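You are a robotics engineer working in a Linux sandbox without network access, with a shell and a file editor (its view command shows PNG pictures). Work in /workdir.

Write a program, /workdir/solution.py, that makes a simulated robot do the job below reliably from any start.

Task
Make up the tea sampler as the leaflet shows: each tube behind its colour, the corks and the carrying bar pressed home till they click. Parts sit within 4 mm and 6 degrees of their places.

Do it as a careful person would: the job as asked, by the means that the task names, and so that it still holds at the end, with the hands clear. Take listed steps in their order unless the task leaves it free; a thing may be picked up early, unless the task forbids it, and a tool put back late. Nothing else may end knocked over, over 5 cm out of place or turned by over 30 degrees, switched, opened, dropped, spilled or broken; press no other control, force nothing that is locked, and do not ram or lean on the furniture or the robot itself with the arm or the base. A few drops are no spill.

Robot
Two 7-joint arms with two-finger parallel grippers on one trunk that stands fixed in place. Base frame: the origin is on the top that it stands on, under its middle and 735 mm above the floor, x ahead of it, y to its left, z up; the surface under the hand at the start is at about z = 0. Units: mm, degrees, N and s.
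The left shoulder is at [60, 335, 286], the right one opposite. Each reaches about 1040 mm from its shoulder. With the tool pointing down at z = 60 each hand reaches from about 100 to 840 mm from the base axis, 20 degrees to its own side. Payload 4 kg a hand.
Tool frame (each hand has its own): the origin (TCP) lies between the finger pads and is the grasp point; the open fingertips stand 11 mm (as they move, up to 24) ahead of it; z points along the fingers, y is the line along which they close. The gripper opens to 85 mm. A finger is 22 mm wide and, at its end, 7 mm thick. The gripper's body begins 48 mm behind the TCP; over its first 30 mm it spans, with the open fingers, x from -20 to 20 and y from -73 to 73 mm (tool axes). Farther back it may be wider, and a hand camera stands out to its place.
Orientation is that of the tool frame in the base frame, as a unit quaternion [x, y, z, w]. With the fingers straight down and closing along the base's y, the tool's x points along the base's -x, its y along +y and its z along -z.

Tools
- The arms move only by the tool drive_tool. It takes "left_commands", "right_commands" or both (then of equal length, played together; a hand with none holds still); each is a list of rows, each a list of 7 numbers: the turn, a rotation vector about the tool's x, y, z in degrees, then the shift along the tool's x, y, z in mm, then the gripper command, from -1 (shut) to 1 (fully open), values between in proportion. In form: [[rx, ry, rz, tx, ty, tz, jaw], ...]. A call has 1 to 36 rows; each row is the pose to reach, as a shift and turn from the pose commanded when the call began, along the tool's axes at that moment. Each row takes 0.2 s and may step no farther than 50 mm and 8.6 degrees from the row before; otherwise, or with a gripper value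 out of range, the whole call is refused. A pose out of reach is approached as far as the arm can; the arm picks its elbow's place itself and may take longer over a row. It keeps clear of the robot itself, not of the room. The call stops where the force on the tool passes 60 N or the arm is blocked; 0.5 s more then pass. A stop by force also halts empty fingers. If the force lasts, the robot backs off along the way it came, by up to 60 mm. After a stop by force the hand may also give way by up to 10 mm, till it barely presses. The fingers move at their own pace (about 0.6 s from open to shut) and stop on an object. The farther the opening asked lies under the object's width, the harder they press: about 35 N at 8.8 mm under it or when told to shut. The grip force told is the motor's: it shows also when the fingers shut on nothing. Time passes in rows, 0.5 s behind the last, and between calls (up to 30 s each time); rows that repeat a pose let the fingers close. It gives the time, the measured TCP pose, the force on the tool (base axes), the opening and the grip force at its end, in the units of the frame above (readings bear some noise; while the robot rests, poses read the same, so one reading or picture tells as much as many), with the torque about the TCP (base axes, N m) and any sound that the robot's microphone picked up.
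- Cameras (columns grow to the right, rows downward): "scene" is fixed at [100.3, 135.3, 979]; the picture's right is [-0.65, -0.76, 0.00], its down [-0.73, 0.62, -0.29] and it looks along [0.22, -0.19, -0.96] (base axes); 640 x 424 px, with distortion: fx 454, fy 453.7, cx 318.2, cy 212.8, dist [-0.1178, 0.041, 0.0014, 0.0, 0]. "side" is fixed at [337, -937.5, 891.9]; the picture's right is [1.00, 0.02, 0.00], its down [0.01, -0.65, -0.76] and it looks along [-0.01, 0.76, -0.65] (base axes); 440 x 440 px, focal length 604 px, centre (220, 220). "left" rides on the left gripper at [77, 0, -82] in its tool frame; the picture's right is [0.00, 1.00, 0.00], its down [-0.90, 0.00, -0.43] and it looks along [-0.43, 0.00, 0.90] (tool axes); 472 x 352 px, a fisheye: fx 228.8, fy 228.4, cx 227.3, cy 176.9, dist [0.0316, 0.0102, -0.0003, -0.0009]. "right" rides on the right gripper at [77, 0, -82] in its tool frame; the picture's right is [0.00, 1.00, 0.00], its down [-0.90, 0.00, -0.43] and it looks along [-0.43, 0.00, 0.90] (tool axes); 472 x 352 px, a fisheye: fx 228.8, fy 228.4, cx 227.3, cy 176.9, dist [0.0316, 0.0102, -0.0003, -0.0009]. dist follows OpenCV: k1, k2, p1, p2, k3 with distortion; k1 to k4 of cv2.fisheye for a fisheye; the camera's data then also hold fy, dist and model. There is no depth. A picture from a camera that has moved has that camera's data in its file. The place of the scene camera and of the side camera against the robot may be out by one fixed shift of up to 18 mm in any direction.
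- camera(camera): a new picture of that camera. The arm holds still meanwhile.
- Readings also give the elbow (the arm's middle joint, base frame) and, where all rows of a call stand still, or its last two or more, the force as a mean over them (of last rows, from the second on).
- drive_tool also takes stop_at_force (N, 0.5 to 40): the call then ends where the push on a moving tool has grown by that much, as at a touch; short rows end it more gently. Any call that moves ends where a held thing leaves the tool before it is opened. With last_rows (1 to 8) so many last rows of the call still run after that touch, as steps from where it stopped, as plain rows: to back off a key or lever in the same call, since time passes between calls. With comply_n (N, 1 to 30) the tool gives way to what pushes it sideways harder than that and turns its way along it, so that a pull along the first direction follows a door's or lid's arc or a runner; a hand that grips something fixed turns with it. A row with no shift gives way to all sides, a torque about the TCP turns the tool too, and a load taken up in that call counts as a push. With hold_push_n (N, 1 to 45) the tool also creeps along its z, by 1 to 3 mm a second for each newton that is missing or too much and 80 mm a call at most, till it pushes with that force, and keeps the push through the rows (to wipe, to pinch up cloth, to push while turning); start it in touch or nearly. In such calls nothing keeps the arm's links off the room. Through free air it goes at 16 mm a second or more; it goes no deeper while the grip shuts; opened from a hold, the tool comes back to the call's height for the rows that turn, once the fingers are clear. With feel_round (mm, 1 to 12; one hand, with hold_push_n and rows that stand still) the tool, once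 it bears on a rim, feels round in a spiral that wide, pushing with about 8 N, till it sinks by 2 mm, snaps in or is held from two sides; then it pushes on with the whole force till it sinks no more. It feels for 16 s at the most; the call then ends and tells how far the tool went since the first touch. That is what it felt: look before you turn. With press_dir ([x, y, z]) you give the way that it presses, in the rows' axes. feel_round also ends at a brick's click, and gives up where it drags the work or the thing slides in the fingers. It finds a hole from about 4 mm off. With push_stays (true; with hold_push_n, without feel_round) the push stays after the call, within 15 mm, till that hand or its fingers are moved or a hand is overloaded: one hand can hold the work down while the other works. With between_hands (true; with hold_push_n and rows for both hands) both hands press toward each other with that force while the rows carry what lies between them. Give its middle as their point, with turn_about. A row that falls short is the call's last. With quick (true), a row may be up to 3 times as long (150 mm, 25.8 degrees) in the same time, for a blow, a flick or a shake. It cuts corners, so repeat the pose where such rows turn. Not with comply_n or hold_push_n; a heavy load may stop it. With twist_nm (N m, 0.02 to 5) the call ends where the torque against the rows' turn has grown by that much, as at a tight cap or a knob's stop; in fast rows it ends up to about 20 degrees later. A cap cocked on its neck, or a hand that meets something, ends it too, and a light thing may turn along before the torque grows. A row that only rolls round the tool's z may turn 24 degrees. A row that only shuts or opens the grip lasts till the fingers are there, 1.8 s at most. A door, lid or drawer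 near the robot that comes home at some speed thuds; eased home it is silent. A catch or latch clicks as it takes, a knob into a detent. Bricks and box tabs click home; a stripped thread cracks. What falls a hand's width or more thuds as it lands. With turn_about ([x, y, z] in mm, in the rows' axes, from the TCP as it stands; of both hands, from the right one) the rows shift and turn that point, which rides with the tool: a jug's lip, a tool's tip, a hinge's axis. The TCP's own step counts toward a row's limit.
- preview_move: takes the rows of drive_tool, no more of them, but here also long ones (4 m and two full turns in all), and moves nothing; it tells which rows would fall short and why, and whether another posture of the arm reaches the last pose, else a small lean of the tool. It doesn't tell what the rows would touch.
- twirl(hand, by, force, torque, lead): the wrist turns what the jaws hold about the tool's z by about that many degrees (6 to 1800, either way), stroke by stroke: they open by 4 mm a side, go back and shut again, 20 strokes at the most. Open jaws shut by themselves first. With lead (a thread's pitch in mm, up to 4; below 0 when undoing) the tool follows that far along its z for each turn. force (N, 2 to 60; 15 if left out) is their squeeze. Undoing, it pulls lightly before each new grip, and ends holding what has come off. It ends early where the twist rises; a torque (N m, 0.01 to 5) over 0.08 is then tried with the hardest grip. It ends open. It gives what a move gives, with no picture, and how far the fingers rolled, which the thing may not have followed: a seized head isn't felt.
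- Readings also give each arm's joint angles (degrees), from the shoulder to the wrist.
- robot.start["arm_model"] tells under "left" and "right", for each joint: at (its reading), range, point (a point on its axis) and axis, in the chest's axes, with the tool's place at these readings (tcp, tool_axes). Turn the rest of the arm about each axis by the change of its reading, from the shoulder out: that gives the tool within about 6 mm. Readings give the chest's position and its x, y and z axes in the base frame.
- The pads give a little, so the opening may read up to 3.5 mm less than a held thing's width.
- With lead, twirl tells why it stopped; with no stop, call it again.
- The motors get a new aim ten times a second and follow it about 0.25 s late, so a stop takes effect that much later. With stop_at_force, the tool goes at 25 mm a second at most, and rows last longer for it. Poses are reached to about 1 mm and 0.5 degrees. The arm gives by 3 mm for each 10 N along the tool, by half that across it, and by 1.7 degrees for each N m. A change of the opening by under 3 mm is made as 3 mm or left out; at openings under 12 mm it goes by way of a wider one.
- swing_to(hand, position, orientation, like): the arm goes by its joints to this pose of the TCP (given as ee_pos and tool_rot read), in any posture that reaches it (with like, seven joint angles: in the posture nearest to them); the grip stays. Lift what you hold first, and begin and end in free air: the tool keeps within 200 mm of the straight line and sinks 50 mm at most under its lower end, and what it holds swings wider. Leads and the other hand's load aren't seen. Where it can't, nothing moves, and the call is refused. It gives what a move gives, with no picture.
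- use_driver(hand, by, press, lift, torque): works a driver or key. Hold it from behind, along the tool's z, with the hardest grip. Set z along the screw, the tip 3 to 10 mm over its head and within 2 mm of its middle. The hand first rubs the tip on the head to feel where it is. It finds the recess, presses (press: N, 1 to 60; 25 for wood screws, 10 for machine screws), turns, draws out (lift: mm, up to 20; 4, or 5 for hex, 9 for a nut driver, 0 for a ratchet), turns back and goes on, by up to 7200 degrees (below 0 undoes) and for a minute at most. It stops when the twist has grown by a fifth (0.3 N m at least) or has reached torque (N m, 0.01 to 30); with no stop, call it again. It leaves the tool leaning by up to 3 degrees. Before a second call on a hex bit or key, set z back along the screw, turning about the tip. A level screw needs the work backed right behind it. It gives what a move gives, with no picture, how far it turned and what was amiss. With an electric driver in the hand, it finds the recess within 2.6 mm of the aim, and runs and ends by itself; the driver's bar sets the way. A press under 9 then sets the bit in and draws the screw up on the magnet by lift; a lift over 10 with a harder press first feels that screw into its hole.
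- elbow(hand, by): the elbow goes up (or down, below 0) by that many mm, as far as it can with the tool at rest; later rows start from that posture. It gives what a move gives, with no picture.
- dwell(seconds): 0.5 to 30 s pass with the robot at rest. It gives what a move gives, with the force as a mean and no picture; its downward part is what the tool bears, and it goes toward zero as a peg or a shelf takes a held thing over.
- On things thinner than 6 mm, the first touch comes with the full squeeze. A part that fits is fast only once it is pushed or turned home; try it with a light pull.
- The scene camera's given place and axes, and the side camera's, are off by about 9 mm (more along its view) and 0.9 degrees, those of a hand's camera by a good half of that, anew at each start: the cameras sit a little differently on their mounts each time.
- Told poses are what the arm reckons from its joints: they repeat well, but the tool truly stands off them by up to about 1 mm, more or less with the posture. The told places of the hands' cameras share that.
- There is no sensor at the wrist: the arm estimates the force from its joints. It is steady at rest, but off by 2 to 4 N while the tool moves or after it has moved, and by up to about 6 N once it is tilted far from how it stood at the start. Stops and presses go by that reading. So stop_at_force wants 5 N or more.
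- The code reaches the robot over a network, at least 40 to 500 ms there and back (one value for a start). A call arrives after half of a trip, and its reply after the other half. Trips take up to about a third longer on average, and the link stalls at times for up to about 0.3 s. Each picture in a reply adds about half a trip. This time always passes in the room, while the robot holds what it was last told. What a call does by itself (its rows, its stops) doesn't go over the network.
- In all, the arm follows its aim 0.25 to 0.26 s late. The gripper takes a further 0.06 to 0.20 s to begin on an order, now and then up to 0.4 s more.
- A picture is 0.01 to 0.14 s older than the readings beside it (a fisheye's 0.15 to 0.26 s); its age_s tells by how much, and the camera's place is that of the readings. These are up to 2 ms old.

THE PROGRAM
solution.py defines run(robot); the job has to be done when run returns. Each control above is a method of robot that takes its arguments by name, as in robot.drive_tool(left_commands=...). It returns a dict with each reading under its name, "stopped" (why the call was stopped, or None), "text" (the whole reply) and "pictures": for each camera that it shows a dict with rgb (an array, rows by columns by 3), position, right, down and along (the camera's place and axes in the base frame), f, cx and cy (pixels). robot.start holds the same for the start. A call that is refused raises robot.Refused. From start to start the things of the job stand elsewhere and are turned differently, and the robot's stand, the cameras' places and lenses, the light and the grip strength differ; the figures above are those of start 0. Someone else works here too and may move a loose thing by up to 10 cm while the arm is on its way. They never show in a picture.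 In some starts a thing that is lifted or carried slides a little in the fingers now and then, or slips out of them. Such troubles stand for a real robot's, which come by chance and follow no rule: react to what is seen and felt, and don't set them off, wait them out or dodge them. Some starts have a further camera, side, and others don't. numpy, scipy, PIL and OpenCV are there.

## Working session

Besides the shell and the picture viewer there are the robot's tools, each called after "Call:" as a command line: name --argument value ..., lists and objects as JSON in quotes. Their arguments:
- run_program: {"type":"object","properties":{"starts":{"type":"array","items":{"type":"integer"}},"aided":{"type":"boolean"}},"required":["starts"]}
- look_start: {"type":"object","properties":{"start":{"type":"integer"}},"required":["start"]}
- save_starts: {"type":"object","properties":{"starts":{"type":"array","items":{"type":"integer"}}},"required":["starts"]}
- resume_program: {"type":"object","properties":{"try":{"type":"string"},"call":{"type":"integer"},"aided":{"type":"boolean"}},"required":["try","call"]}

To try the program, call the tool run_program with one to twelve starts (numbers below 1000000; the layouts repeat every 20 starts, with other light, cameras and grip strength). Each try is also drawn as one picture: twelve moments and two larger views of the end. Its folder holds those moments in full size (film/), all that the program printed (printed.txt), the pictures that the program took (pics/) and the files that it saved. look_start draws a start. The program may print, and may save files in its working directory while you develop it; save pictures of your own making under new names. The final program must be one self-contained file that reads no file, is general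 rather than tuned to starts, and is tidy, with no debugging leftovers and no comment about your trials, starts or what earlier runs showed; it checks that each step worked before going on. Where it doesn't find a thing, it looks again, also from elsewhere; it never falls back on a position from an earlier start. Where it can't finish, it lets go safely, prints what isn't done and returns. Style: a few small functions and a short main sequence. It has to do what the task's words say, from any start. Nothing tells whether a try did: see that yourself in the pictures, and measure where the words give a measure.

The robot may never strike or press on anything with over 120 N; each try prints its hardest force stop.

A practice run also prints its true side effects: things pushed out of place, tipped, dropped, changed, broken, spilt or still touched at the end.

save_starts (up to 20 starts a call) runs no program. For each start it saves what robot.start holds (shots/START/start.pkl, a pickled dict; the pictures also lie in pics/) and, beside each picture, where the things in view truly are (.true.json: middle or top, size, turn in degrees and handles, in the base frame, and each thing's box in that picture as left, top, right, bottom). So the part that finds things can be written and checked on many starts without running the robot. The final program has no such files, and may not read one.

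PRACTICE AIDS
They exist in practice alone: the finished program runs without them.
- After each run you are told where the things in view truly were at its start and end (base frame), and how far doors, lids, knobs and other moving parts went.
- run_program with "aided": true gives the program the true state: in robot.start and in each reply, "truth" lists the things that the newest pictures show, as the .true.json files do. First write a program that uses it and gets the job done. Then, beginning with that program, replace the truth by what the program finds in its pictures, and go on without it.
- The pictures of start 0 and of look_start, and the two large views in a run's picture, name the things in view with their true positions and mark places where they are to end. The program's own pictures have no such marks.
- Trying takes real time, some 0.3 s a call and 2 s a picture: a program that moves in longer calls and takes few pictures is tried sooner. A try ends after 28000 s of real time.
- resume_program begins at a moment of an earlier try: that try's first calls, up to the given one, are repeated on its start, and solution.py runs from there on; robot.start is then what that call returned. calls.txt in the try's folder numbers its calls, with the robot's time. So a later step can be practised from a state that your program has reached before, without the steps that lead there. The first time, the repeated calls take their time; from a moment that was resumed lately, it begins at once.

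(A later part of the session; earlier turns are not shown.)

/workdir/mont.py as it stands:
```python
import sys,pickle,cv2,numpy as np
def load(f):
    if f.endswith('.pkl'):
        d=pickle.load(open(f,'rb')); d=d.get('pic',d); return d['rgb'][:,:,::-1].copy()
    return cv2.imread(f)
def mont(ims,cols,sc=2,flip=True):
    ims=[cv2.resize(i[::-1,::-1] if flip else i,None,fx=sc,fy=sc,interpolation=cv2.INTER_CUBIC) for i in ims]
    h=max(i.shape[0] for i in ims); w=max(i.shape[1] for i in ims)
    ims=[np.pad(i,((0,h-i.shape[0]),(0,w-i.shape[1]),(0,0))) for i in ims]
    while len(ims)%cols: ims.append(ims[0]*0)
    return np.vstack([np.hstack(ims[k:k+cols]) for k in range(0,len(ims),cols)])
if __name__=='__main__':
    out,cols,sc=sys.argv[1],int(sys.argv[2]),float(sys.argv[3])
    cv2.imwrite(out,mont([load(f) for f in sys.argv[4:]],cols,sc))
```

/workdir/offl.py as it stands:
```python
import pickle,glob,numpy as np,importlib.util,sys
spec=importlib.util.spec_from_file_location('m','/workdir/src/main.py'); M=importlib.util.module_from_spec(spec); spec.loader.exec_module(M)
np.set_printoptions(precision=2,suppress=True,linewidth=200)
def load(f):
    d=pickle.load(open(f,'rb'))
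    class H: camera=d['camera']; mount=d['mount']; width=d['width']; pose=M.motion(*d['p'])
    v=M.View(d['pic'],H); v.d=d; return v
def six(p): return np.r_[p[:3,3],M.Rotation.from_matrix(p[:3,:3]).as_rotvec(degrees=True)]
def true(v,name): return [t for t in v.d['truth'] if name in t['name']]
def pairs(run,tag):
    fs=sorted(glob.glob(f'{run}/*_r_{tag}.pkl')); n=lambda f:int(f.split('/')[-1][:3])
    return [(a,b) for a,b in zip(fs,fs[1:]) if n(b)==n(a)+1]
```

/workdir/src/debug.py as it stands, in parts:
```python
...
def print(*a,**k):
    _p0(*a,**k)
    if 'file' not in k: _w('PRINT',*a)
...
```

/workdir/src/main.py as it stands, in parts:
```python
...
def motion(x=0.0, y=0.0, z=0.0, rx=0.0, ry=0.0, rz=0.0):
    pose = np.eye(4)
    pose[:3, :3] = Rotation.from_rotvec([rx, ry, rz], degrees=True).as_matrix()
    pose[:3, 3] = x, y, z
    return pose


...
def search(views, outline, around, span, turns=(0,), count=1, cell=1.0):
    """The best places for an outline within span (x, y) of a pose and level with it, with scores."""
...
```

View /workdir/v/a.png

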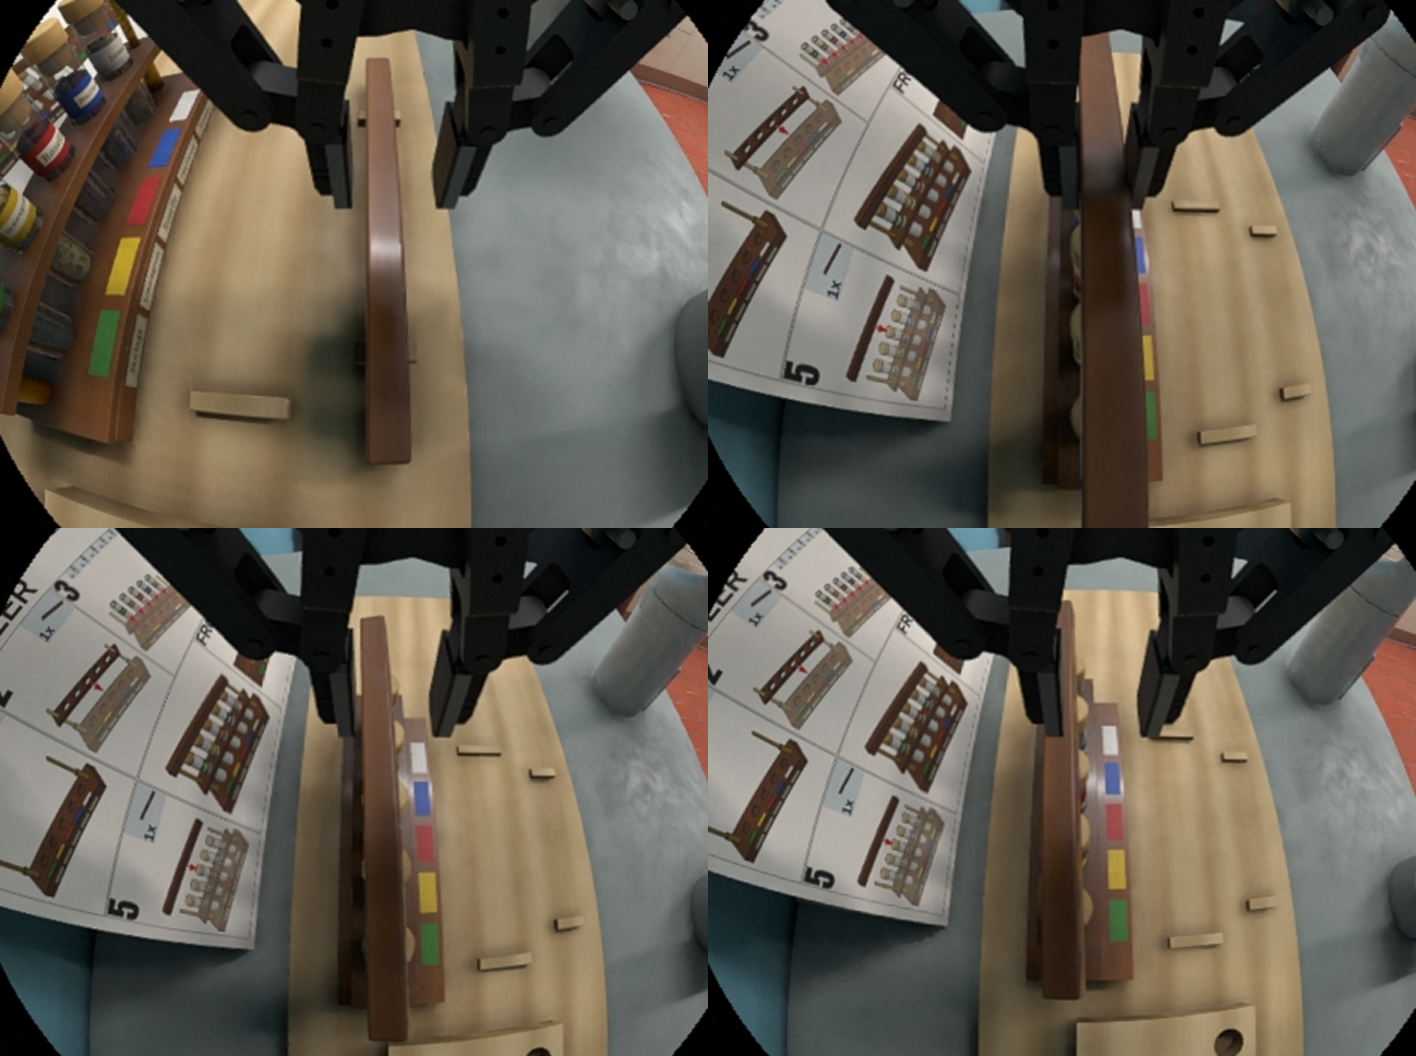

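```bash
cd /workdir && cat > heldstat.py <<'EOF'
from offl import *
import re
def cases(name,tag='line_up',pat=('019*','020*','022*','026*')):
    out=[]
    for run in sorted(sum((glob.glob('runs/'+p) for p in pat),[])):
        L=open(run+'/log.txt').read().split('\n'); held=None; pic=None; first=False
        for l in L:
            if l.strip().startswith('pick '):
                held=np.array([float(x) for x in l.split('[')[1].split(']')[0].split()]) if name in l else None; first=True
            if 'PIC' in l: pic=run+'/'+l.split()[-1]+'.pkl'
            if l.strip().startswith('see_held') and name in l and tag in pic and first:
                out.append((pic,held,np.array([float(x) for x in l.split('[')[1].split(']')[0].split()]))); first=False
    return out
if __name__=='__main__':
    for pic,held,slid in cases('bar'):
        v=load(pic); t=true(v,'bar')
        if not t: print(pic,'none'); continue
        t=t[0]; H=v.hand@M.motion(*held); top=t['centre'][2]+8.5
        print(pic.split('/')[1],'true slide z %.1f y %.1f pitch %.1f'%(np.mean(t['foot_top_z'])+8.5-H[2,3],t['centre'][1]-H[1,3],np.degrees((t['foot_top_z'][1]-t['foot_top_z'][0]-17)/260)),'est',slid)
EOF
python3 heldstat.py
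```

```text
019_start16 true slide z 0.0 y -0.9 pitch 0.0 est [ 0.25  0.   -0.96 -0.31 -0.    0.05]
019_start2 true slide z -0.4 y -0.6 pitch 0.0 est [ 0.79 -0.   -2.64  0.22  0.    0.07]
019_start4 true slide z 1.6 y 0.1 pitch 0.0 est [ 0.33 -0.   -3.52 -0.21 -0.    0.04]
019_start6 true slide z 0.2 y -0.3 pitch 0.0 est [-0.63 -0.   -1.63 -0.01  0.   -0.1 ]
019_start9 true slide z 1.7 y -2.1 pitch 0.0 est [-0.01 -0.   -5.13  0.05 -0.   -0.09]
020_start12 true slide z 1.4 y -0.5 pitch 0.0 est [-1.04  0.   -7.41  1.12 -0.   -0.16]
020_start13 true slide z 0.9 y -0.3 pitch 0.0 est [-0.4  -0.   -2.31 -0.43 -0.    0.02]
020_start14 true slide z 1.1 y 0.8 pitch 0.0 est [ 0.09 -0.   -2.93 -0.43  0.    0.1 ]
020_start15 true slide z 1.9 y 0.4 pitch 0.2 est [ 0.42  0.   -1.05  0.24  0.   -0.11]
020_start18 true slide z 2.2 y -0.7 pitch 0.0 est [-0.1  -0.   -4.11  1.29 -0.    0.03]
020_start19 true slide z 1.0 y -0.8 pitch 0.0 est [-0.12  0.   -6.87  0.26  0.   -0.09]
020_start21 true slide z 0.2 y -1.3 pitch 0.0 est [ 0.64 -0.   -1.31 -0.25 -0.   -0.16]
020_start23 true slide z 1.8 y -1.4 pitch 0.0 est [ 1.26  0.   -5.53 -2.49 -0.   -0.37]
020_start25 true slide z 1.5 y -1.2 pitch 0.0 est [ 1.15 -0.   -4.62 -1.74 -0.   -0.3 ]
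020_start37 true slide z 0.6 y -2.0 pitch 0.2 est [ 0.55 -0.   -7.95 -3.83 -0.    0.03]
020_start7 true slide z 1.5 y -0.8 pitch 0.0 est [ 0.43  0.   -0.42  0.05 -0.   -0.04]
022_start28 true slide z 0.9 y -0.5 pitch 0.2 est [ 0.97  0.   -3.07  0.   -0.   -0.08]
022_start29 true slide z 0.7 y -0.7 pitch 0.2 est [ 0.88  0.   -7.67 -1.65  0.   -0.3 ]
022_start30 true slide z 0.1 y 0.0 pitch 0.0 est [ 0.    0.   -4.67 -1.18 -0.    0.11]
022_start31 true slide z -0.7 y -0.7 pitch 0.0 est [ 0.12  0.   -3.91 -1.06  0.   -0.13]
022_start49 true slide z 1.7 y -1.6 pitch 0.0 est [-1.21 -0.   -6.46  0.69 -0.   -0.17]
022_start50 true slide z 1.6 y -1.8 pitch 0.0 est [ 0.15  0.   -1.82 -1.22 -0.    0.1 ]
022_start56 true slide z 1.3 y -0.5 pitch 0.0 est [-0.72  0.   -7.34  0.67  0.   -0.1 ]
022_start57 true slide z 1.4 y 0.2 pitch 0.2 est [-0.02  0.   -0.89 -0.14 -0.    0.17]
022_start65 true slide z 0.3 y -0.5 pitch 0.0 est [ 0.22 -0.   -2.61 -0.39  0.    0.18]
022_start68 true slide z 2.2 y -1.3 pitch 0.0 est [-0.26 -0.   -7.38  0.5   0.    0.09]
022_start77 true slide z 1.5 y -1.2 pitch 0.0 est [-0.29 -0.   -6.78  0.31 -0.   -0.  ]
026_start100 true slide z 0.4 y -0.6 pitch 0.0 est [ 0.11 -0.   -3.27  0.94  0.   -0.04]
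026_start101 true slide z 0.8 y -0.4 pitch 0.0 est [ 0.23  0.   -1.07  0.01 -0.    0.03]
026_start105 true slide z 1.3 y 0.1 pitch 0.0 est [ 0.3  -0.   -5.86  1.02 -0.    0.18]
026_start106 true slide z 0.4 y -0.4 pitch 0.0 est [ 0.1   0.   -4.01 -0.88 -0.    0.12]
026_start108 true slide z 2.1 y -1.3 pitch 0.0 est [-0.08  0.   -1.39 -0.34 -0.   -0.01]
026_start109 true slide z 1.1 y 0.4 pitch 0.0 est [ 0.77 -0.   -2.86 -1.34  0.   -0.14]
026_start110 true slide z 1.0 y -0.1 pitch 0.0 est [-0.54 -0.   -6.8   2.65  0.   -0.53]
026_start111 true slide z 2.2 y -0.8 pitch 0.0 est [-0.51  0.   -7.13  0.99  0.   -0.03]
026_start116 true slide z 0.5 y -0.3 pitch 0.0 est [ 0.43  0.   -0.14  0.86  0.   -0.05]
026_start117 true slide z 0.9 y 0.3 pitch 0.0 est [-0.12 -0.   -4.44 -1.29 -0.    0.13]
026_start128 true slide z 1.2 y -0.5 pitch 0.0 est [ 0.16  0.   -2.47 -0.03 -0.    0.15]
026_start129 true slide z 1.1 y -1.2 pitch 0.0 est [ 0.68 -0.   -3.23  0.7   0.    0.16]
```

```bash
cd /workdir && cat > heldstat2.py <<'EOF'
from heldstat import *
for name,key in (('hole plate','plate'),('tube','tube'),('cork','cork')):
    rows=[]
    for pic,held,slid in cases(name):
        v=load(pic); H=v.hand@M.motion(*held); t=true(v,key)
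        if not t: continue
        t=min(t,key=lambda t:np.linalg.norm(np.array(t['centre'])-H[:3,3]))
        d=np.array([*t['centre'][:2],t['foot_top_z'][1]])-H[:3,3]
        if np.linalg.norm(d)>60: continue
        rows.append([*d,t['tilt'],*slid])
        if abs(d[2])>3.2 or t['tilt']>1.5 or abs(slid[2]-d[2])>3: print('  ',pic[5:],'true',d,'tilt',t['tilt'],'est',slid)
    r=np.array(rows); print(name,len(r),'true dz',np.percentile(r[:,2],[0,5,50,95,100]),'est dz',np.percentile(r[:,6],[0,5,50,95,100]),'est dx',np.percentile(r[:,4],[0,5,50,95,100]))
EOF
python3 heldstat2.py
```

```text
   020_start25/013_r_line_up.pkl true [0.54 0.66 6.02] tilt 2 est [ 0.59  0.37  0.4  -2.27  0.   -0.1 ]
   022_start65/013_r_line_up.pkl true [ 0.04 -0.54  5.97] tilt 2 est [ 0.42 -0.8  -0.3  -2.2  -0.   -0.02]
   026_start105/013_r_line_up.pkl true [0.21 0.33 6.3 ] tilt 2 est [ 0.14 -0.14 -0.32 -2.41 -0.    0.1 ]
hole plate 40 true dz [-1.52  0.2   0.93  5.97  6.3 ] est dz [-2.47 -0.5   0.08  0.61  0.76] est dx [-0.61 -0.03  0.32  0.77  0.87]
tube 203 true dz [-2.7 -0.4  0.1  0.7  1.2] est dz [-2.2  -0.67  0.07  0.89  1.49] est dx [-0.48 -0.35  0.08  0.42  0.69]
   020_start12/066_r_line_up.pkl true [0.01 0.83 0.6 ] tilt 2 est [-0.22  0.    1.2  -0.   -0.   -0.  ]
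   020_start13/071_r_line_up.pkl true [0.44 1.24 2.  ] tilt 3 est [-0.61 -0.   -0.89 -0.    0.    0.  ]
   020_start13/084_r_line_up.pkl true [0.07 0.08 2.1 ] tilt 2 est [-0.42 -0.    1.83 -0.   -0.   -0.  ]
   020_start18/065_r_line_up.pkl true [-0.12  0.72 -0.2 ] tilt 2 est [ 0.01 -0.   -0.46  0.    0.    0.  ]
   020_start18/070_r_line_up.pkl true [-0.49 -0.1  -0.1 ] tilt 2 est [-0.53 -0.   -0.63  0.   -0.   -0.  ]
   020_start23/055_r_line_up.pkl true [ 0.33 -0.71  0.4 ] tilt 1 est [ -0.17   0.   -11.44  -0.     0.     0.  ]
   022_start28/091_r_line_up.pkl true [0.33 0.25 1.  ] tilt 1 est [ 0.29 -0.   -6.36  0.    0.    0.  ]
   022_start29/078_r_line_up.pkl true [0.08 0.51 0.2 ] tilt 2 est [ 0.36 -0.   -1.96 -0.   -0.   -0.  ]
   022_start56/060_r_line_up.pkl true [ 0.73 -0.31  1.6 ] tilt 3 est [ 0.47 -0.    1.85  0.    0.   -0.  ]
   022_start56/065_r_line_up.pkl true [ 0.74  0.31 -0.4 ] tilt 2 est [ 0.25 -0.   -0.35  0.   -0.    0.  ]
   022_start77/071_r_line_up.pkl true [ 1.42 -0.42 -1.6 ] tilt 2 est [ 0.02 -0.   -2.12 -0.    0.    0.  ]
   026_start110/061_r_line_up.pkl true [ 0.42  0.03 -5.  ] tilt 1 est [ 0.65  0.   -4.32  0.    0.    0.  ]
cork 196 true dz [-5.  -0.2  0.6  1.3  2.1] est dz [-11.44  -0.92   0.69   2.     3.4 ] est dx [-0.96 -0.54  0.11  0.67  1.  ]
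```

```bash
cd /workdir && cat > heldstat3.py <<'EOF'
from heldstat import *
def profile(pic,held,part):
    v=load(pic); H=v.hand@M.motion(*held); along=3 if part is M.PLATE else 0
    return np.array([M.search([v],part.outline,H@M.motion(z=l),(2*part.long,2*along))[0][1] for l in range(2,-13,-2)])
for name,part in (('bar',M.BAR),('cork',M.CORK),('tube',M.TUBE),('hole plate',M.PLATE)):
    C=cases(name); P=np.array([profile(p,h,part) for p,h,s in C])
    print(name,'mean',P.mean(0),'best',np.percentile(P.max(1),[0,10,50,100]))
    gain=P[:,3:].max(1)-P[:,:3].max(1)
    print('  gain of far lifts',np.percentile(gain,[0,50,90,98,100]))
    for k in np.argsort(-gain)[:4]: print('   ',C[k][0][5:],P[k],C[k][2][2])
EOF
python3 heldstat3.py
```

```text
bar mean [0.43 0.46 0.49 0.5  0.5  0.51 0.53 0.53] best [0.42 0.48 0.56 0.62]
  gain of far lifts [-0.    0.06  0.09  0.12  0.16]
    022_start49/098_r_line_up.pkl [0.31 0.35 0.38 0.42 0.45 0.47 0.53 0.55] -6.46
    026_start111/080_r_line_up.pkl [0.36 0.38 0.42 0.44 0.46 0.46 0.5  0.53] -7.13
    019_start2/081_r_line_up.pkl [0.5  0.5  0.53 0.57 0.58 0.58 0.62 0.58] -2.64
    020_start23/076_r_line_up.pkl [0.44 0.46 0.47 0.53 0.54 0.56 0.56 0.54] -5.53
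cork mean [ 0.3   0.34  0.04 -0.09 -0.14 -0.15 -0.07  0.06] best [0.15 0.25 0.37 0.61]
  gain of far lifts [-0.68 -0.27 -0.13 -0.    0.12]
    026_start110/061_r_line_up.pkl [-0.   -0.09  0.12  0.24  0.06 -0.24 -0.26 -0.13] -4.32
    022_start28/091_r_line_up.pkl [0.18 0.3  0.32 0.33 0.37 0.37 0.29 0.33] -6.36
    020_start23/055_r_line_up.pkl [ 0.14  0.14 -0.11 -0.11 -0.11 -0.18 -0.07  0.16] -11.44
    019_start9/070_r_line_up.pkl [ 0.09  0.2   0.36  0.36  0.08 -0.04 -0.04 -0.16] -2.43
tube mean [0.22 0.36 0.3  0.18 0.11 0.08 0.06 0.08] best [0.24 0.29 0.35 0.51]
  gain of far lifts [-0.35 -0.17 -0.09 -0.05  0.03]
    019_start9/029_l_line_up.pkl [0.07 0.14 0.26 0.29 0.2  0.13 0.09 0.07] -2.2
    022_start28/066_l_line_up.pkl [0.32 0.39 0.37 0.37 0.32 0.21 0.18 0.21] 0.4
    020_start12/034_l_line_up.pkl [0.19 0.29 0.25 0.26 0.1  0.05 0.1  0.13] 0.43
    026_start128/045_l_line_up.pkl [0.27 0.42 0.41 0.38 0.3  0.2  0.13 0.17] -0.3
hole plate mean [0.66 0.71 0.66 0.55 0.57 0.51 0.4  0.33] best [0.56 0.64 0.72 0.8 ]
  gain of far lifts [-0.23 -0.14 -0.07 -0.04 -0.02]
    022_start56/012_r_line_up.pkl [0.6  0.7  0.74 0.72 0.6  0.61 0.6  0.52] -2.47
    022_start65/013_r_line_up.pkl [0.64 0.6  0.57 0.6  0.58 0.47 0.41 0.31] -0.3
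    026_start105/013_r_line_up.pkl [0.55 0.56 0.52 0.51 0.51 0.46 0.4  0.35] -0.32
    020_start25/013_r_line_up.pkl [0.62 0.59 0.57 0.57 0.49 0.42 0.37 0.3 ] 0.4
```

```bash
cd /workdir && cat > shares.py <<'EOF'
import sys,re,collections,numpy as np
S=collections.defaultdict(list); F=collections.Counter()
for run in sys.argv[1:]:
    part=None; pic=''
    for l in open(run+'/log.txt'):
        if l.strip().startswith('pick '): part=l.split('pick ')[1].split(' held')[0]
        if 'PIC' in l: pic=l.split()[-1][6:]
        if l.strip().startswith('look_at_rack'): S[part,pic].append(float(l.split()[-1]))
        if 'feel_round' in l: F[part]+=1
        if l.strip().startswith('enter'): F[part,'enter']+=1
for k,v in S.items(): print(k,len(v),np.percentile(v,[0,5,25,50]).round(2))
print(F)
EOF
python3 shares.py runs/019* runs/020* runs/022* runs/026*; n=$(grep -n "PRINT cork: it slipped" runs/026_start129/log.txt | head -1 | cut -d: -f1); sed -n "$((n-9)),$((n+48))p" runs/026_start129/log.txt | sed "s/'head pan, tilt: \[15.4, 68.8\]'//; s/ el \[.*\] j [-0-9 ]*//" | cut -c1-200
```

```text
('hole plate', 'line_up') 40 [0.92 0.95 0.99 1.  ]
('hole plate', 'is_in_place') 44 [0.79 0.81 0.93 0.96]
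('tube', 'line_up') 241 [0.71 0.8  0.84 0.89]
('tube', 'is_in_place') 207 [0.77 0.81 0.85 0.89]
('cork', 'line_up') 224 [0.65 0.77 0.87 0.93]
('cork', 'is_in_place') 199 [0.78 0.86 0.93 0.95]
('carrying bar', 'line_up') 39 [0.56 0.65 0.94 0.98]
('carrying bar', 'is_in_place') 42 [0.83 0.87 0.92 0.95]
Counter({('tube', 'enter'): 241, ('cork', 'enter'): 224, ('hole plate', 'enter'): 40, ('carrying bar', 'enter'): 39})
#267 PIC 063_r_inspect
    locate cork_outline [ 260.38 -212.88   35.      0.      0.      0.16] score 0.57 d [0.95 1.34 0.   0.   0.   0.  ] TRUE cork d [1.38 1.12 0.  ] yaw -33.0 tilt 0
#268 437.4 r pick   [262.3, -214.0, 70.4] F [-0.8, 0.4, 0.3] w 40.4 0.1[]
#269 439.6 r pick  {'stop_at_force': 8} [260.4, -213.2, 45.2] F [0.4, -0.4, 0.8] w 40.4 0.0[]
#270 441.2 r pick   [260.4, -213.2, 45.3] F [0.3, -0.3, 0.8] w 26.8 29.8[]
#271 442.7 r pick   [260.0, -213.1, 75.4] F [0.3, 0.9, -0.9] w 26.8 29.5[]
    pick cork held [  0.71   0.   -10.28  -3.78  -3.99  90.04]
#272 444.5 r line_up   [259.8, -212.6, 203.3] F [0.4, -0.4, -1.2] w 26.8 29.5[]
#273 445.8 r line_up   [286.0, -143.4, 202.7] F [-0.2, 0.6, 0.4] w 0.0 19.9[, 'stopped in row 3 (right hand): the held thing left the tool; the commanded pose is now the measured one']
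PRINT cork: it slipped from the fingers
#274 447.0 r is_in_place   [285.7, -143.5, 240.4] F [0.4, 0.0, -0.7] w 0.0 20.1[]
#275 448.3 r is_in_place swing_to  [285.5, -143.5, 240.4] F [0.5, -0.2, -0.8] w 0.0 19.8[]
#276 450.7 r is_in_place   [370.0, 90.2, 199.7] F [0.4, 0.1, -0.9] w 0.0 20.2[]
#277 PIC 064_r_is_in_place
    look_at_rack rack [370.77  47.3    0.11] share 0.97
    locate cork_outline [372.49  88.05 136.     0.     0.     0.11] score -0.05 d [ 1.79 -2.26  0.    0.    0.    0.  ] TRUE yellow tea tube d [ 0.49 -0.95 14.  ] yaw -90.0 tilt 0
#278 452.2 r is_in_place   [355.4, 110.0, 199.7] F [0.0, 0.4, 0.3] w 0.0 20.4[]
#279 PIC 065_r_is_in_place
    look_at_rack rack [370.77  47.12   0.09] share 0.98
    locate cork_outline [369.23  88.25 136.     0.     0.     0.09] score 0.21 d [-1.48 -1.87  0.    0.    0.    0.  ] TRUE yellow tea tube d [-2.77 -0.75 14.  ] yaw -90.0 tilt 0
    is_in_place cork 43.0 False
#280 455.6 r find   [330.8, -268.7, 260.0] F [-0.7, 1.1, -0.5] w 85.2 0.1[]
#281 PIC 066_r_find
#282 458.1 r find   [331.2, -267.8, 259.6] F [-0.3, 1.1, -0.1] w 85.2 0.1[]
#283 PIC 067_r_find
    search (340,-105):0.77 (250,-274):0.77 (425,-330):0.29 (366,-102):0.26 (283,-330):0.24 (391,-122):0.23 (323,-330):0.23 (427,-182):0.21 (380,-330):0.21 (329,-75):0.20 (332,-48):0.20 (377,-76):0.20
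    choose_grip turn -60 tilt 25 reach 368
#284 460.7 r inspect   [322.9, -77.0, 199.6] F [0.8, -0.2, 0.3] w 40.4 0.0[]
#285 462.1 r inspect   [330.5, -74.3, 131.0] F [-1.3, 2.0, 1.3] w 40.4 0.7[, 'stops so far: 1, the hardest at 64 N', 'stopped in row 4 (right hand): the force on the tool passed its limit at 64 N (the
PRINT cork: stopped in row 4 (right hand): the force on the tool passed its limit at 64 N (the readings are from after the stop); the commanded pose is now the measured one
#286 463.6 r find   [331.9, -75.1, 240.1] F [-0.2, 1.2, 0.4] w 40.4 0.0[, 'stops so far: 1, the hardest at 64 N']
#287 465.6 r find swing_to  [331.8, -75.2, 239.5] F [-0.3, 0.2, 0.6] w 40.4 0.1[, 'stops so far: 1, the hardest at 64 N']
#288 467.4 r find   [391.0, -168.1, 280.4] F [0.1, 1.0, -0.6] w 85.2 0.0[, 'stops so far: 1, the hardest at 64 N']
#289 PIC 068_r_find
#290 469.9 r find   [391.1, -167.6, 279.9] F [0.7, 0.2, 0.1] w 85.2 0.1[, 'stops so far: 1, the hardest at 64 N']
#291 PIC 069_r_find
    search (340,-103):0.75 (249,-275):0.61 (266,-255):0.54 (367,-100):0.39 (332,-78):0.39 (331,-48):0.32 (430,-323):0.30 (391,-56):0.29 (255,-85):0.28 (283,-66):0.26 (419,-72):0.26 (359,-68):0.22
    choose_grip turn -60 tilt 25 reach 369
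#292 472.6 r inspect   [323.6, -74.5, 200.3] F [0.7, 0.3, -0.5] w 39.6 0.0[, 'stops so far: 1, the hardest at 64 N']
#293 473.9 r inspect   [324.8, -74.7, 133.6] F [-0.3, -0.2, 1.3] w 39.6 0.8[, 'stops so far: 2, the hardest at 64 N', 'stopped in row 4 (right hand): the force on the tool passed its limit at 60 N (th
PRINT cork: stopped in row 4 (right hand): the force on the tool passed its limit at 60 N (the readings are from after the stop); the commanded pose is now the measured one
#294 475.5 r find   [324.3, -74.6, 240.1] F [-0.3, 0.9, -0.5] w 39.6 0.0[, 'stops so far: 2, the hardest at 64 N']
#295 476.5 r find swing_to  [324.4, -74.6, 239.9] F [-0.3, 0.9, -0.5] w 39.6 0.0[, 'stops so far: 2, the hardest at 64 N']
#296 478.3 r find   [361.5, -217.5, 240.5] F [0.3, 0.5, 0.4] w 85.2 0.0[, 'stops so far: 2, the hardest at 64 N']
#297 PIC 070_r_find
#298 480.8 r find   [361.6, -217.7, 239.7] F [1.3, 0.6, -0.5] w 85.2 0.0[, 'stops so far: 2, the hardest at 64 N']
#299 PIC 071_r_find
    search (340,-104):0.88 (250,-274):0.70 (264,-252):0.38 (332,-71):0.37 (366,-105):0.32 (427,-324):0.29 (281,-68):0.27 (394,-81):0.26 (195,-75):0.24 (288,-325):0.24 (322,-325):0.22 (255,-89):0.21
    choose_grip turn -150 tilt -0 reach 371
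#300 484.0 r inspect   [339.6, -103.9, 199.6] F [0.6, 0.4, -0.5] w 40.4 0.1[, 'stops so far: 2, the hardest at 64 N']
#301 485.6 r inspect   [339.7, -104.0, 85.0] F [0.7, 1.2, 0.1] w 40.4 0.1[, 'stops so far: 2, the hardest at 64 N']
#302 PIC 072_r_inspect
    locate cork_outline [ 340.78 -104.09   35.      0.      0.      0.09] score 0.70 d [ 0.78 -0.16  0.    0.    0.    0.  ] TRUE cork d [-0.22 -0.09  0.  ] yaw -41.0 tilt 0
#303 487.1 r pick   [340.8, -103.8, 70.8] F [-0.5, 1.2, -0.1] w 40.4 0.0[, 'stops so far: 2, the hardest at 64 N']
#304 489.0 r pick  {'stop_at_force': 8} [339.9, -104.0, 55.3] F [0.4, 0.7, 1.8] w 40.4 0.0[, 'stops so far: 2, the hardest at 64 N', 'stopped in row 6 (right hand): touch']
PRINT cork: the fingers didn't get down to it
#305 490.9 r find   [341.2, -104.0, 239.8] F [1.0, 0.2, -0.7] w 40.4 0.1[, 'stops so far: 2, the hardest at 64 N']
#306 491.9 r find swing_to  [341.2, -104.1, 239.5] F [1.0, 0.2, -0.7] w 40.4 0.1[, 'stops so far: 2, the hardest at 64 N']
```

```bash
cd /workdir && n=$(grep -n "PRINT cork: it slipped" runs/026_start129/log.txt | head -1 | cut -d: -f1); sed -n "$((n+49)),$((n+215))p" runs/026_start129/log.txt | sed "s/'head pan, tilt: \[15.4, 68.8\]'//; s/ el \[.*\] j [-0-9 ]*//; s/'stops so far[^']*'//; s/(the readings.*//" | grep "choose_grip\|PRINT\|stopped\|TRUE cork\|pick cork\|search (" | cut -c1-170; python3 mont.py v/a.png 2 1.5 runs/026_start129/06[67]*.pkl runs/026_start129/072*.pkl runs/026_start129/064*.pkl
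```

```text
    search (340,-104):0.78 (250,-274):0.78 (425,-329):0.30 (366,-101):0.26 (319,-330):0.23 (331,-48):0.22 (286,-330):0.22 (380,-330):0.21 (390,-120):0.20 (381,-76):0.20 (
    choose_grip turn -60 tilt 25 reach 369
#312 502.2 r inspect   [324.0, -74.5, 134.0] F [0.0, 0.8, 1.6] w 39.6 0.2[, , 'stopped in row 4 (right hand): the force on the tool passed its limit at 60 N 
PRINT cork: stopped in row 4 (right hand): the force on the tool passed its limit at 60 N 
    search (339,-103):0.73 (249,-274):0.63 (266,-254):0.55 (331,-78):0.36 (366,-101):0.34 (331,-48):0.33 (430,-322):0.31 (382,-56):0.31 (254,-85):0.29 (283,-64):0.28 (419
    choose_grip turn -60 tilt 25 reach 368
#320 513.2 r inspect   [331.5, -74.3, 131.0] F [-1.0, 0.5, -0.1] w 40.4 0.1[, , 'stopped in row 4 (right hand): the force on the tool passed its limit at 91 N 
PRINT cork: stopped in row 4 (right hand): the force on the tool passed its limit at 91 N 
    search (340,-104):0.88 (250,-274):0.69 (264,-252):0.40 (332,-75):0.35 (366,-105):0.30 (276,-67):0.29 (427,-325):0.28 (392,-81):0.28 (331,-48):0.27 (286,-325):0.23 (32
    choose_grip turn -150 tilt -0 reach 371
    locate cork_outline [ 340.74 -104.09   35.      0.      0.      0.09] score 0.68 d [ 0.74 -0.16  0.    0.    0.    0.  ] TRUE cork d [-0.26 -0.09  0.  ] yaw -41.0 til
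#331 528.3 r pick  {'stop_at_force': 8} [340.5, -103.9, 55.3] F [0.1, -0.1, 1.6] w 40.8 0.1[, , 'stopped in row 6 (right hand): touch']
PRINT cork: the fingers didn't get down to it
    search (250,-274):0.79 (340,-104):0.77 (425,-329):0.29 (366,-104):0.25 (285,-330):0.24 (323,-330):0.23 (330,-74):0.23 (389,-123):0.22 (380,-329):0.22 (264,-252):0.22 
    choose_grip turn -30 tilt 15 reach 268
    locate cork_outline [ 252.3  -273.03   35.      0.      0.      0.09] score 0.69 d [2.05 1.03 0.   0.   0.   0.  ] TRUE cork d [1.3  0.97 0.  ] yaw -90.0 tilt 0
    pick cork held [  2.55   0.    -9.88 -11.77 -11.93  89.58]
    locate cork_outline [371.29  90.18 190.61  -0.17   0.18  -0.02] score 0.30 d [ 0.54  0.    0.51 -0.    0.   -0.  ] TRUE cork d [ 0.29  0.18 -0.39] yaw -151.0 tilt 1
#351 563.1 r enter  {'stop_at_force': 5} [370.0, 90.7, 157.5] F [0.4, 0.0, 1.1] w 26.8 29.6[, , 'stopped in row 17 (right hand): touch']
    locate cork_outline [370.25  90.28 189.87  -0.17   0.15  -0.02] score 0.31 d [ 0.05  0.   -0.04 -0.   -0.    0.  ] TRUE cork d [ 0.25  0.28 -0.13] yaw -151.0 tilt 1
#360 578.0 r insert  {'stop_at_force': 8} [371.6, 89.4, 147.2] F [-0.1, -0.2, 0.6] w 26.8 29.8[, , 'stopped in row 5 (right hand): touch']
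    locate cork_outline [371.69  88.89 136.     0.     0.     0.21] score 0.87 d [ 1.23 -1.03  0.    0.    0.   -0.  ] TRUE cork d [ 0.69 -0.11  0.  ] yaw -151.0 tilt 0
    search (340,-103):0.93 (366,-104):0.34 (332,-75):0.34 (281,-67):0.34 (424,-325):0.29 (378,-78):0.27 (333,-48):0.25 (420,-61):0.24 (285,-325):0.22 (324,-325):0.22 (379
    choose_grip turn -150 tilt -0 reach 371
    locate cork_outline [ 341.05 -104.03   35.      0.      0.      0.21] score 0.67 d [ 0.88 -0.83  0.    0.    0.   -0.  ] TRUE cork d [ 0.05 -0.03  0.  ] yaw -41.0 til
#376 602.9 r pick  {'stop_at_force': 8} [340.8, -103.5, 55.4] F [1.6, 0.3, 1.8] w 40.4 0.2[, , 'stopped in row 6 (right hand): touch']
PRINT cork: the fingers didn't get down to it
    search (339,-104):0.77 (426,-329):0.29 (329,-48):0.26 (283,-330):0.23 (366,-101):0.23 (321,-329):0.23 (389,-122):0.23 (427,-183):0.21 (377,-330):0.21 (149,-294):0.21 
    choose_grip turn -90 tilt -0 reach 370
    locate cork_outline [ 341.48 -103.53   35.      0.      0.      0.21] score 0.38 d [ 2.31  0.66  0.    0.    0.   -0.  ] TRUE cork d [0.48 0.47 0.  ] yaw -41.0 tilt 0
PRINT cork: none is in sight
    search (339,-103):0.79 (331,-77):0.38 (366,-99):0.36 (254,-85):0.31 (430,-323):0.30 (330,-48):0.30 (283,-64):0.30 (393,-53):0.27 (358,-66):0.25 (419,-72):0.24 (288,-3
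    choose_grip turn -60 tilt 25 reach 368
#392 627.3 r inspect   [323.0, -74.5, 133.8] F [-0.9, 0.7, 0.8] w 39.6 0.0[, , 'stopped in row 4 (right hand): the force on the tool passed its limit at 60 N 
PRINT cork: stopped in row 4 (right hand): the force on the tool passed its limit at 60 N 
    search (339,-103):0.88 (332,-71):0.35 (366,-100):0.35 (427,-325):0.30 (393,-81):0.29 (281,-67):0.29 (287,-325):0.24 (195,-75):0.23 (418,-73):0.22 (380,-325):0.22 (255
    choose_grip turn -150 tilt -0 reach 370
    locate cork_outline [ 340.77 -103.95   35.      0.      0.      0.21] score 0.68 d [ 1.6  -0.76  0.    0.    0.   -0.  ] TRUE cork d [-0.23  0.05  0.  ] yaw -41.0 til
#403 642.7 r pick  {'stop_at_force': 8} [339.9, -104.2, 55.2] F [0.0, 1.0, 1.8] w 40.4 1.0[, , 'stopped in row 6 (right hand): touch']
PRINT cork: the fingers didn't get down to it
    search (339,-104):0.79 (425,-330):0.30 (365,-100):0.24 (284,-330):0.24 (322,-330):0.24 (329,-74):0.22 (380,-330):0.22 (426,-190):0.22 (331,-48):0.21 (295,-117):0.20 (
    choose_grip turn -90 tilt -0 reach 370
    locate cork_outline [ 341.35 -103.38   35.      0.      0.      0.21] score 0.43 d [ 2.18  0.82  0.    0.    0.   -0.  ] TRUE cork d [0.35 0.62 0.  ] yaw -41.0 tilt 0
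    pick cork held [-0.12  0.   -9.5   0.13 -0.13 89.89]
    locate cork_outline [370.42 133.11 191.08  -0.07   0.03   0.03] score 0.45 d [ 0.25  0.    1.08 -0.    0.    0.  ] TRUE cork d [0.42 0.11 0.08] yaw -41.0 tilt 1
```

View /workdir/v/a.png

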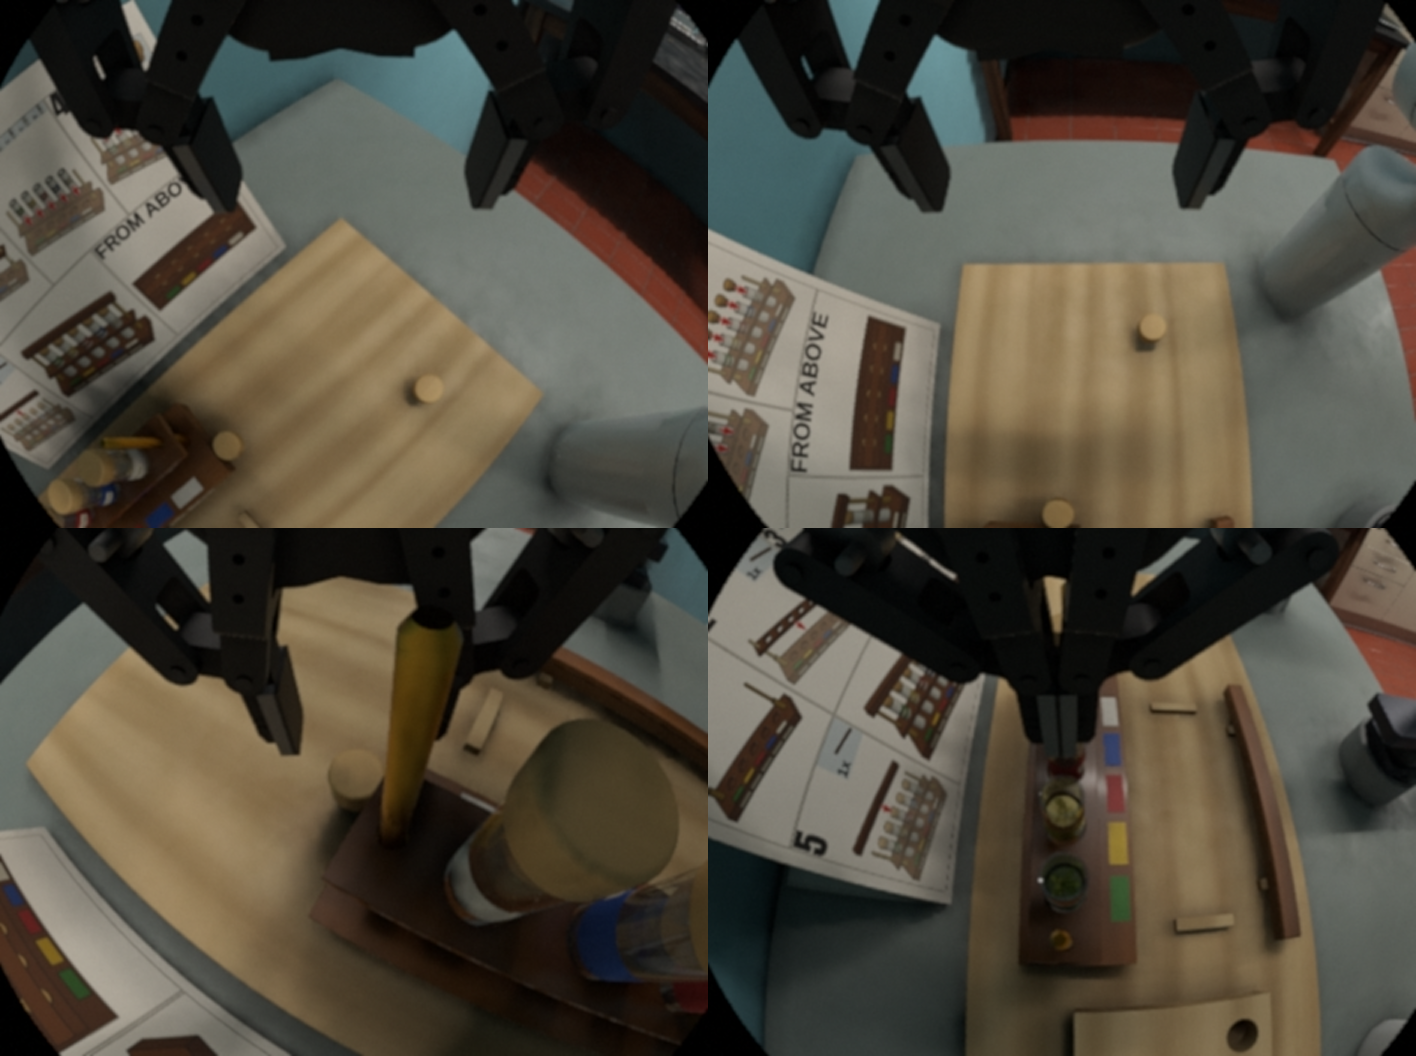

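```bash
cd /workdir && python3 - <<'EOF'
import json,pickle,glob
d=pickle.load(open('runs/026_start129/start.pkl','rb'))
for t in d['truth']:
    if t['name'] in('sampler rack','sampler work board','carrying bar','hole plate'): print({k:v for k,v in t.items() if k!='box'})
print(d['arm_model']['right']['range'])
EOF
grep -h "joints allow" -r runs/026_start129/*.txt | head -2 | cut -c1-200; grep -h " r " runs/026*/log.txt | grep -o " j [-0-9 ]*" | awk '{print $8}' | sort -n | sed -n '1p;$p'
```

```text
{'name': 'hole plate', 'centre': [261.0, 46.0, 21.0], 'size': [260.0, 44.0, 8.0], 'yaw': -90.0, 'tilt': 0, 'foot_top_z': [17.0, 25.0]}
{'name': 'carrying bar', 'centre': [191.0, 46.0, 26.0], 'size': [260.0, 18.0, 17.0], 'yaw': -90.0, 'tilt': 0, 'foot_top_z': [17.0, 34.0]}
{'name': 'sampler rack', 'centre': [364.0, 46.0, 79.0], 'size': [270.0, 85.0, 140.0], 'yaw': -90.0, 'tilt': 0, 'foot_top_z': [9.0, 149.0]}
{'name': 'sampler work board', 'centre': [301.0, 46.0, 16.0], 'size': [800.0, 300.0, 31.0], 'yaw': -90.0, 'tilt': 0, 'foot_top_z': [0.0, 31.0]}
[[-175.0, 175.0], [-126.0, 126.0], [-175.0, 175.0], [2.0, 145.0], [-175.0, 175.0], [-117.0, 117.0], [-175.0, 175.0]]
-158
175
```

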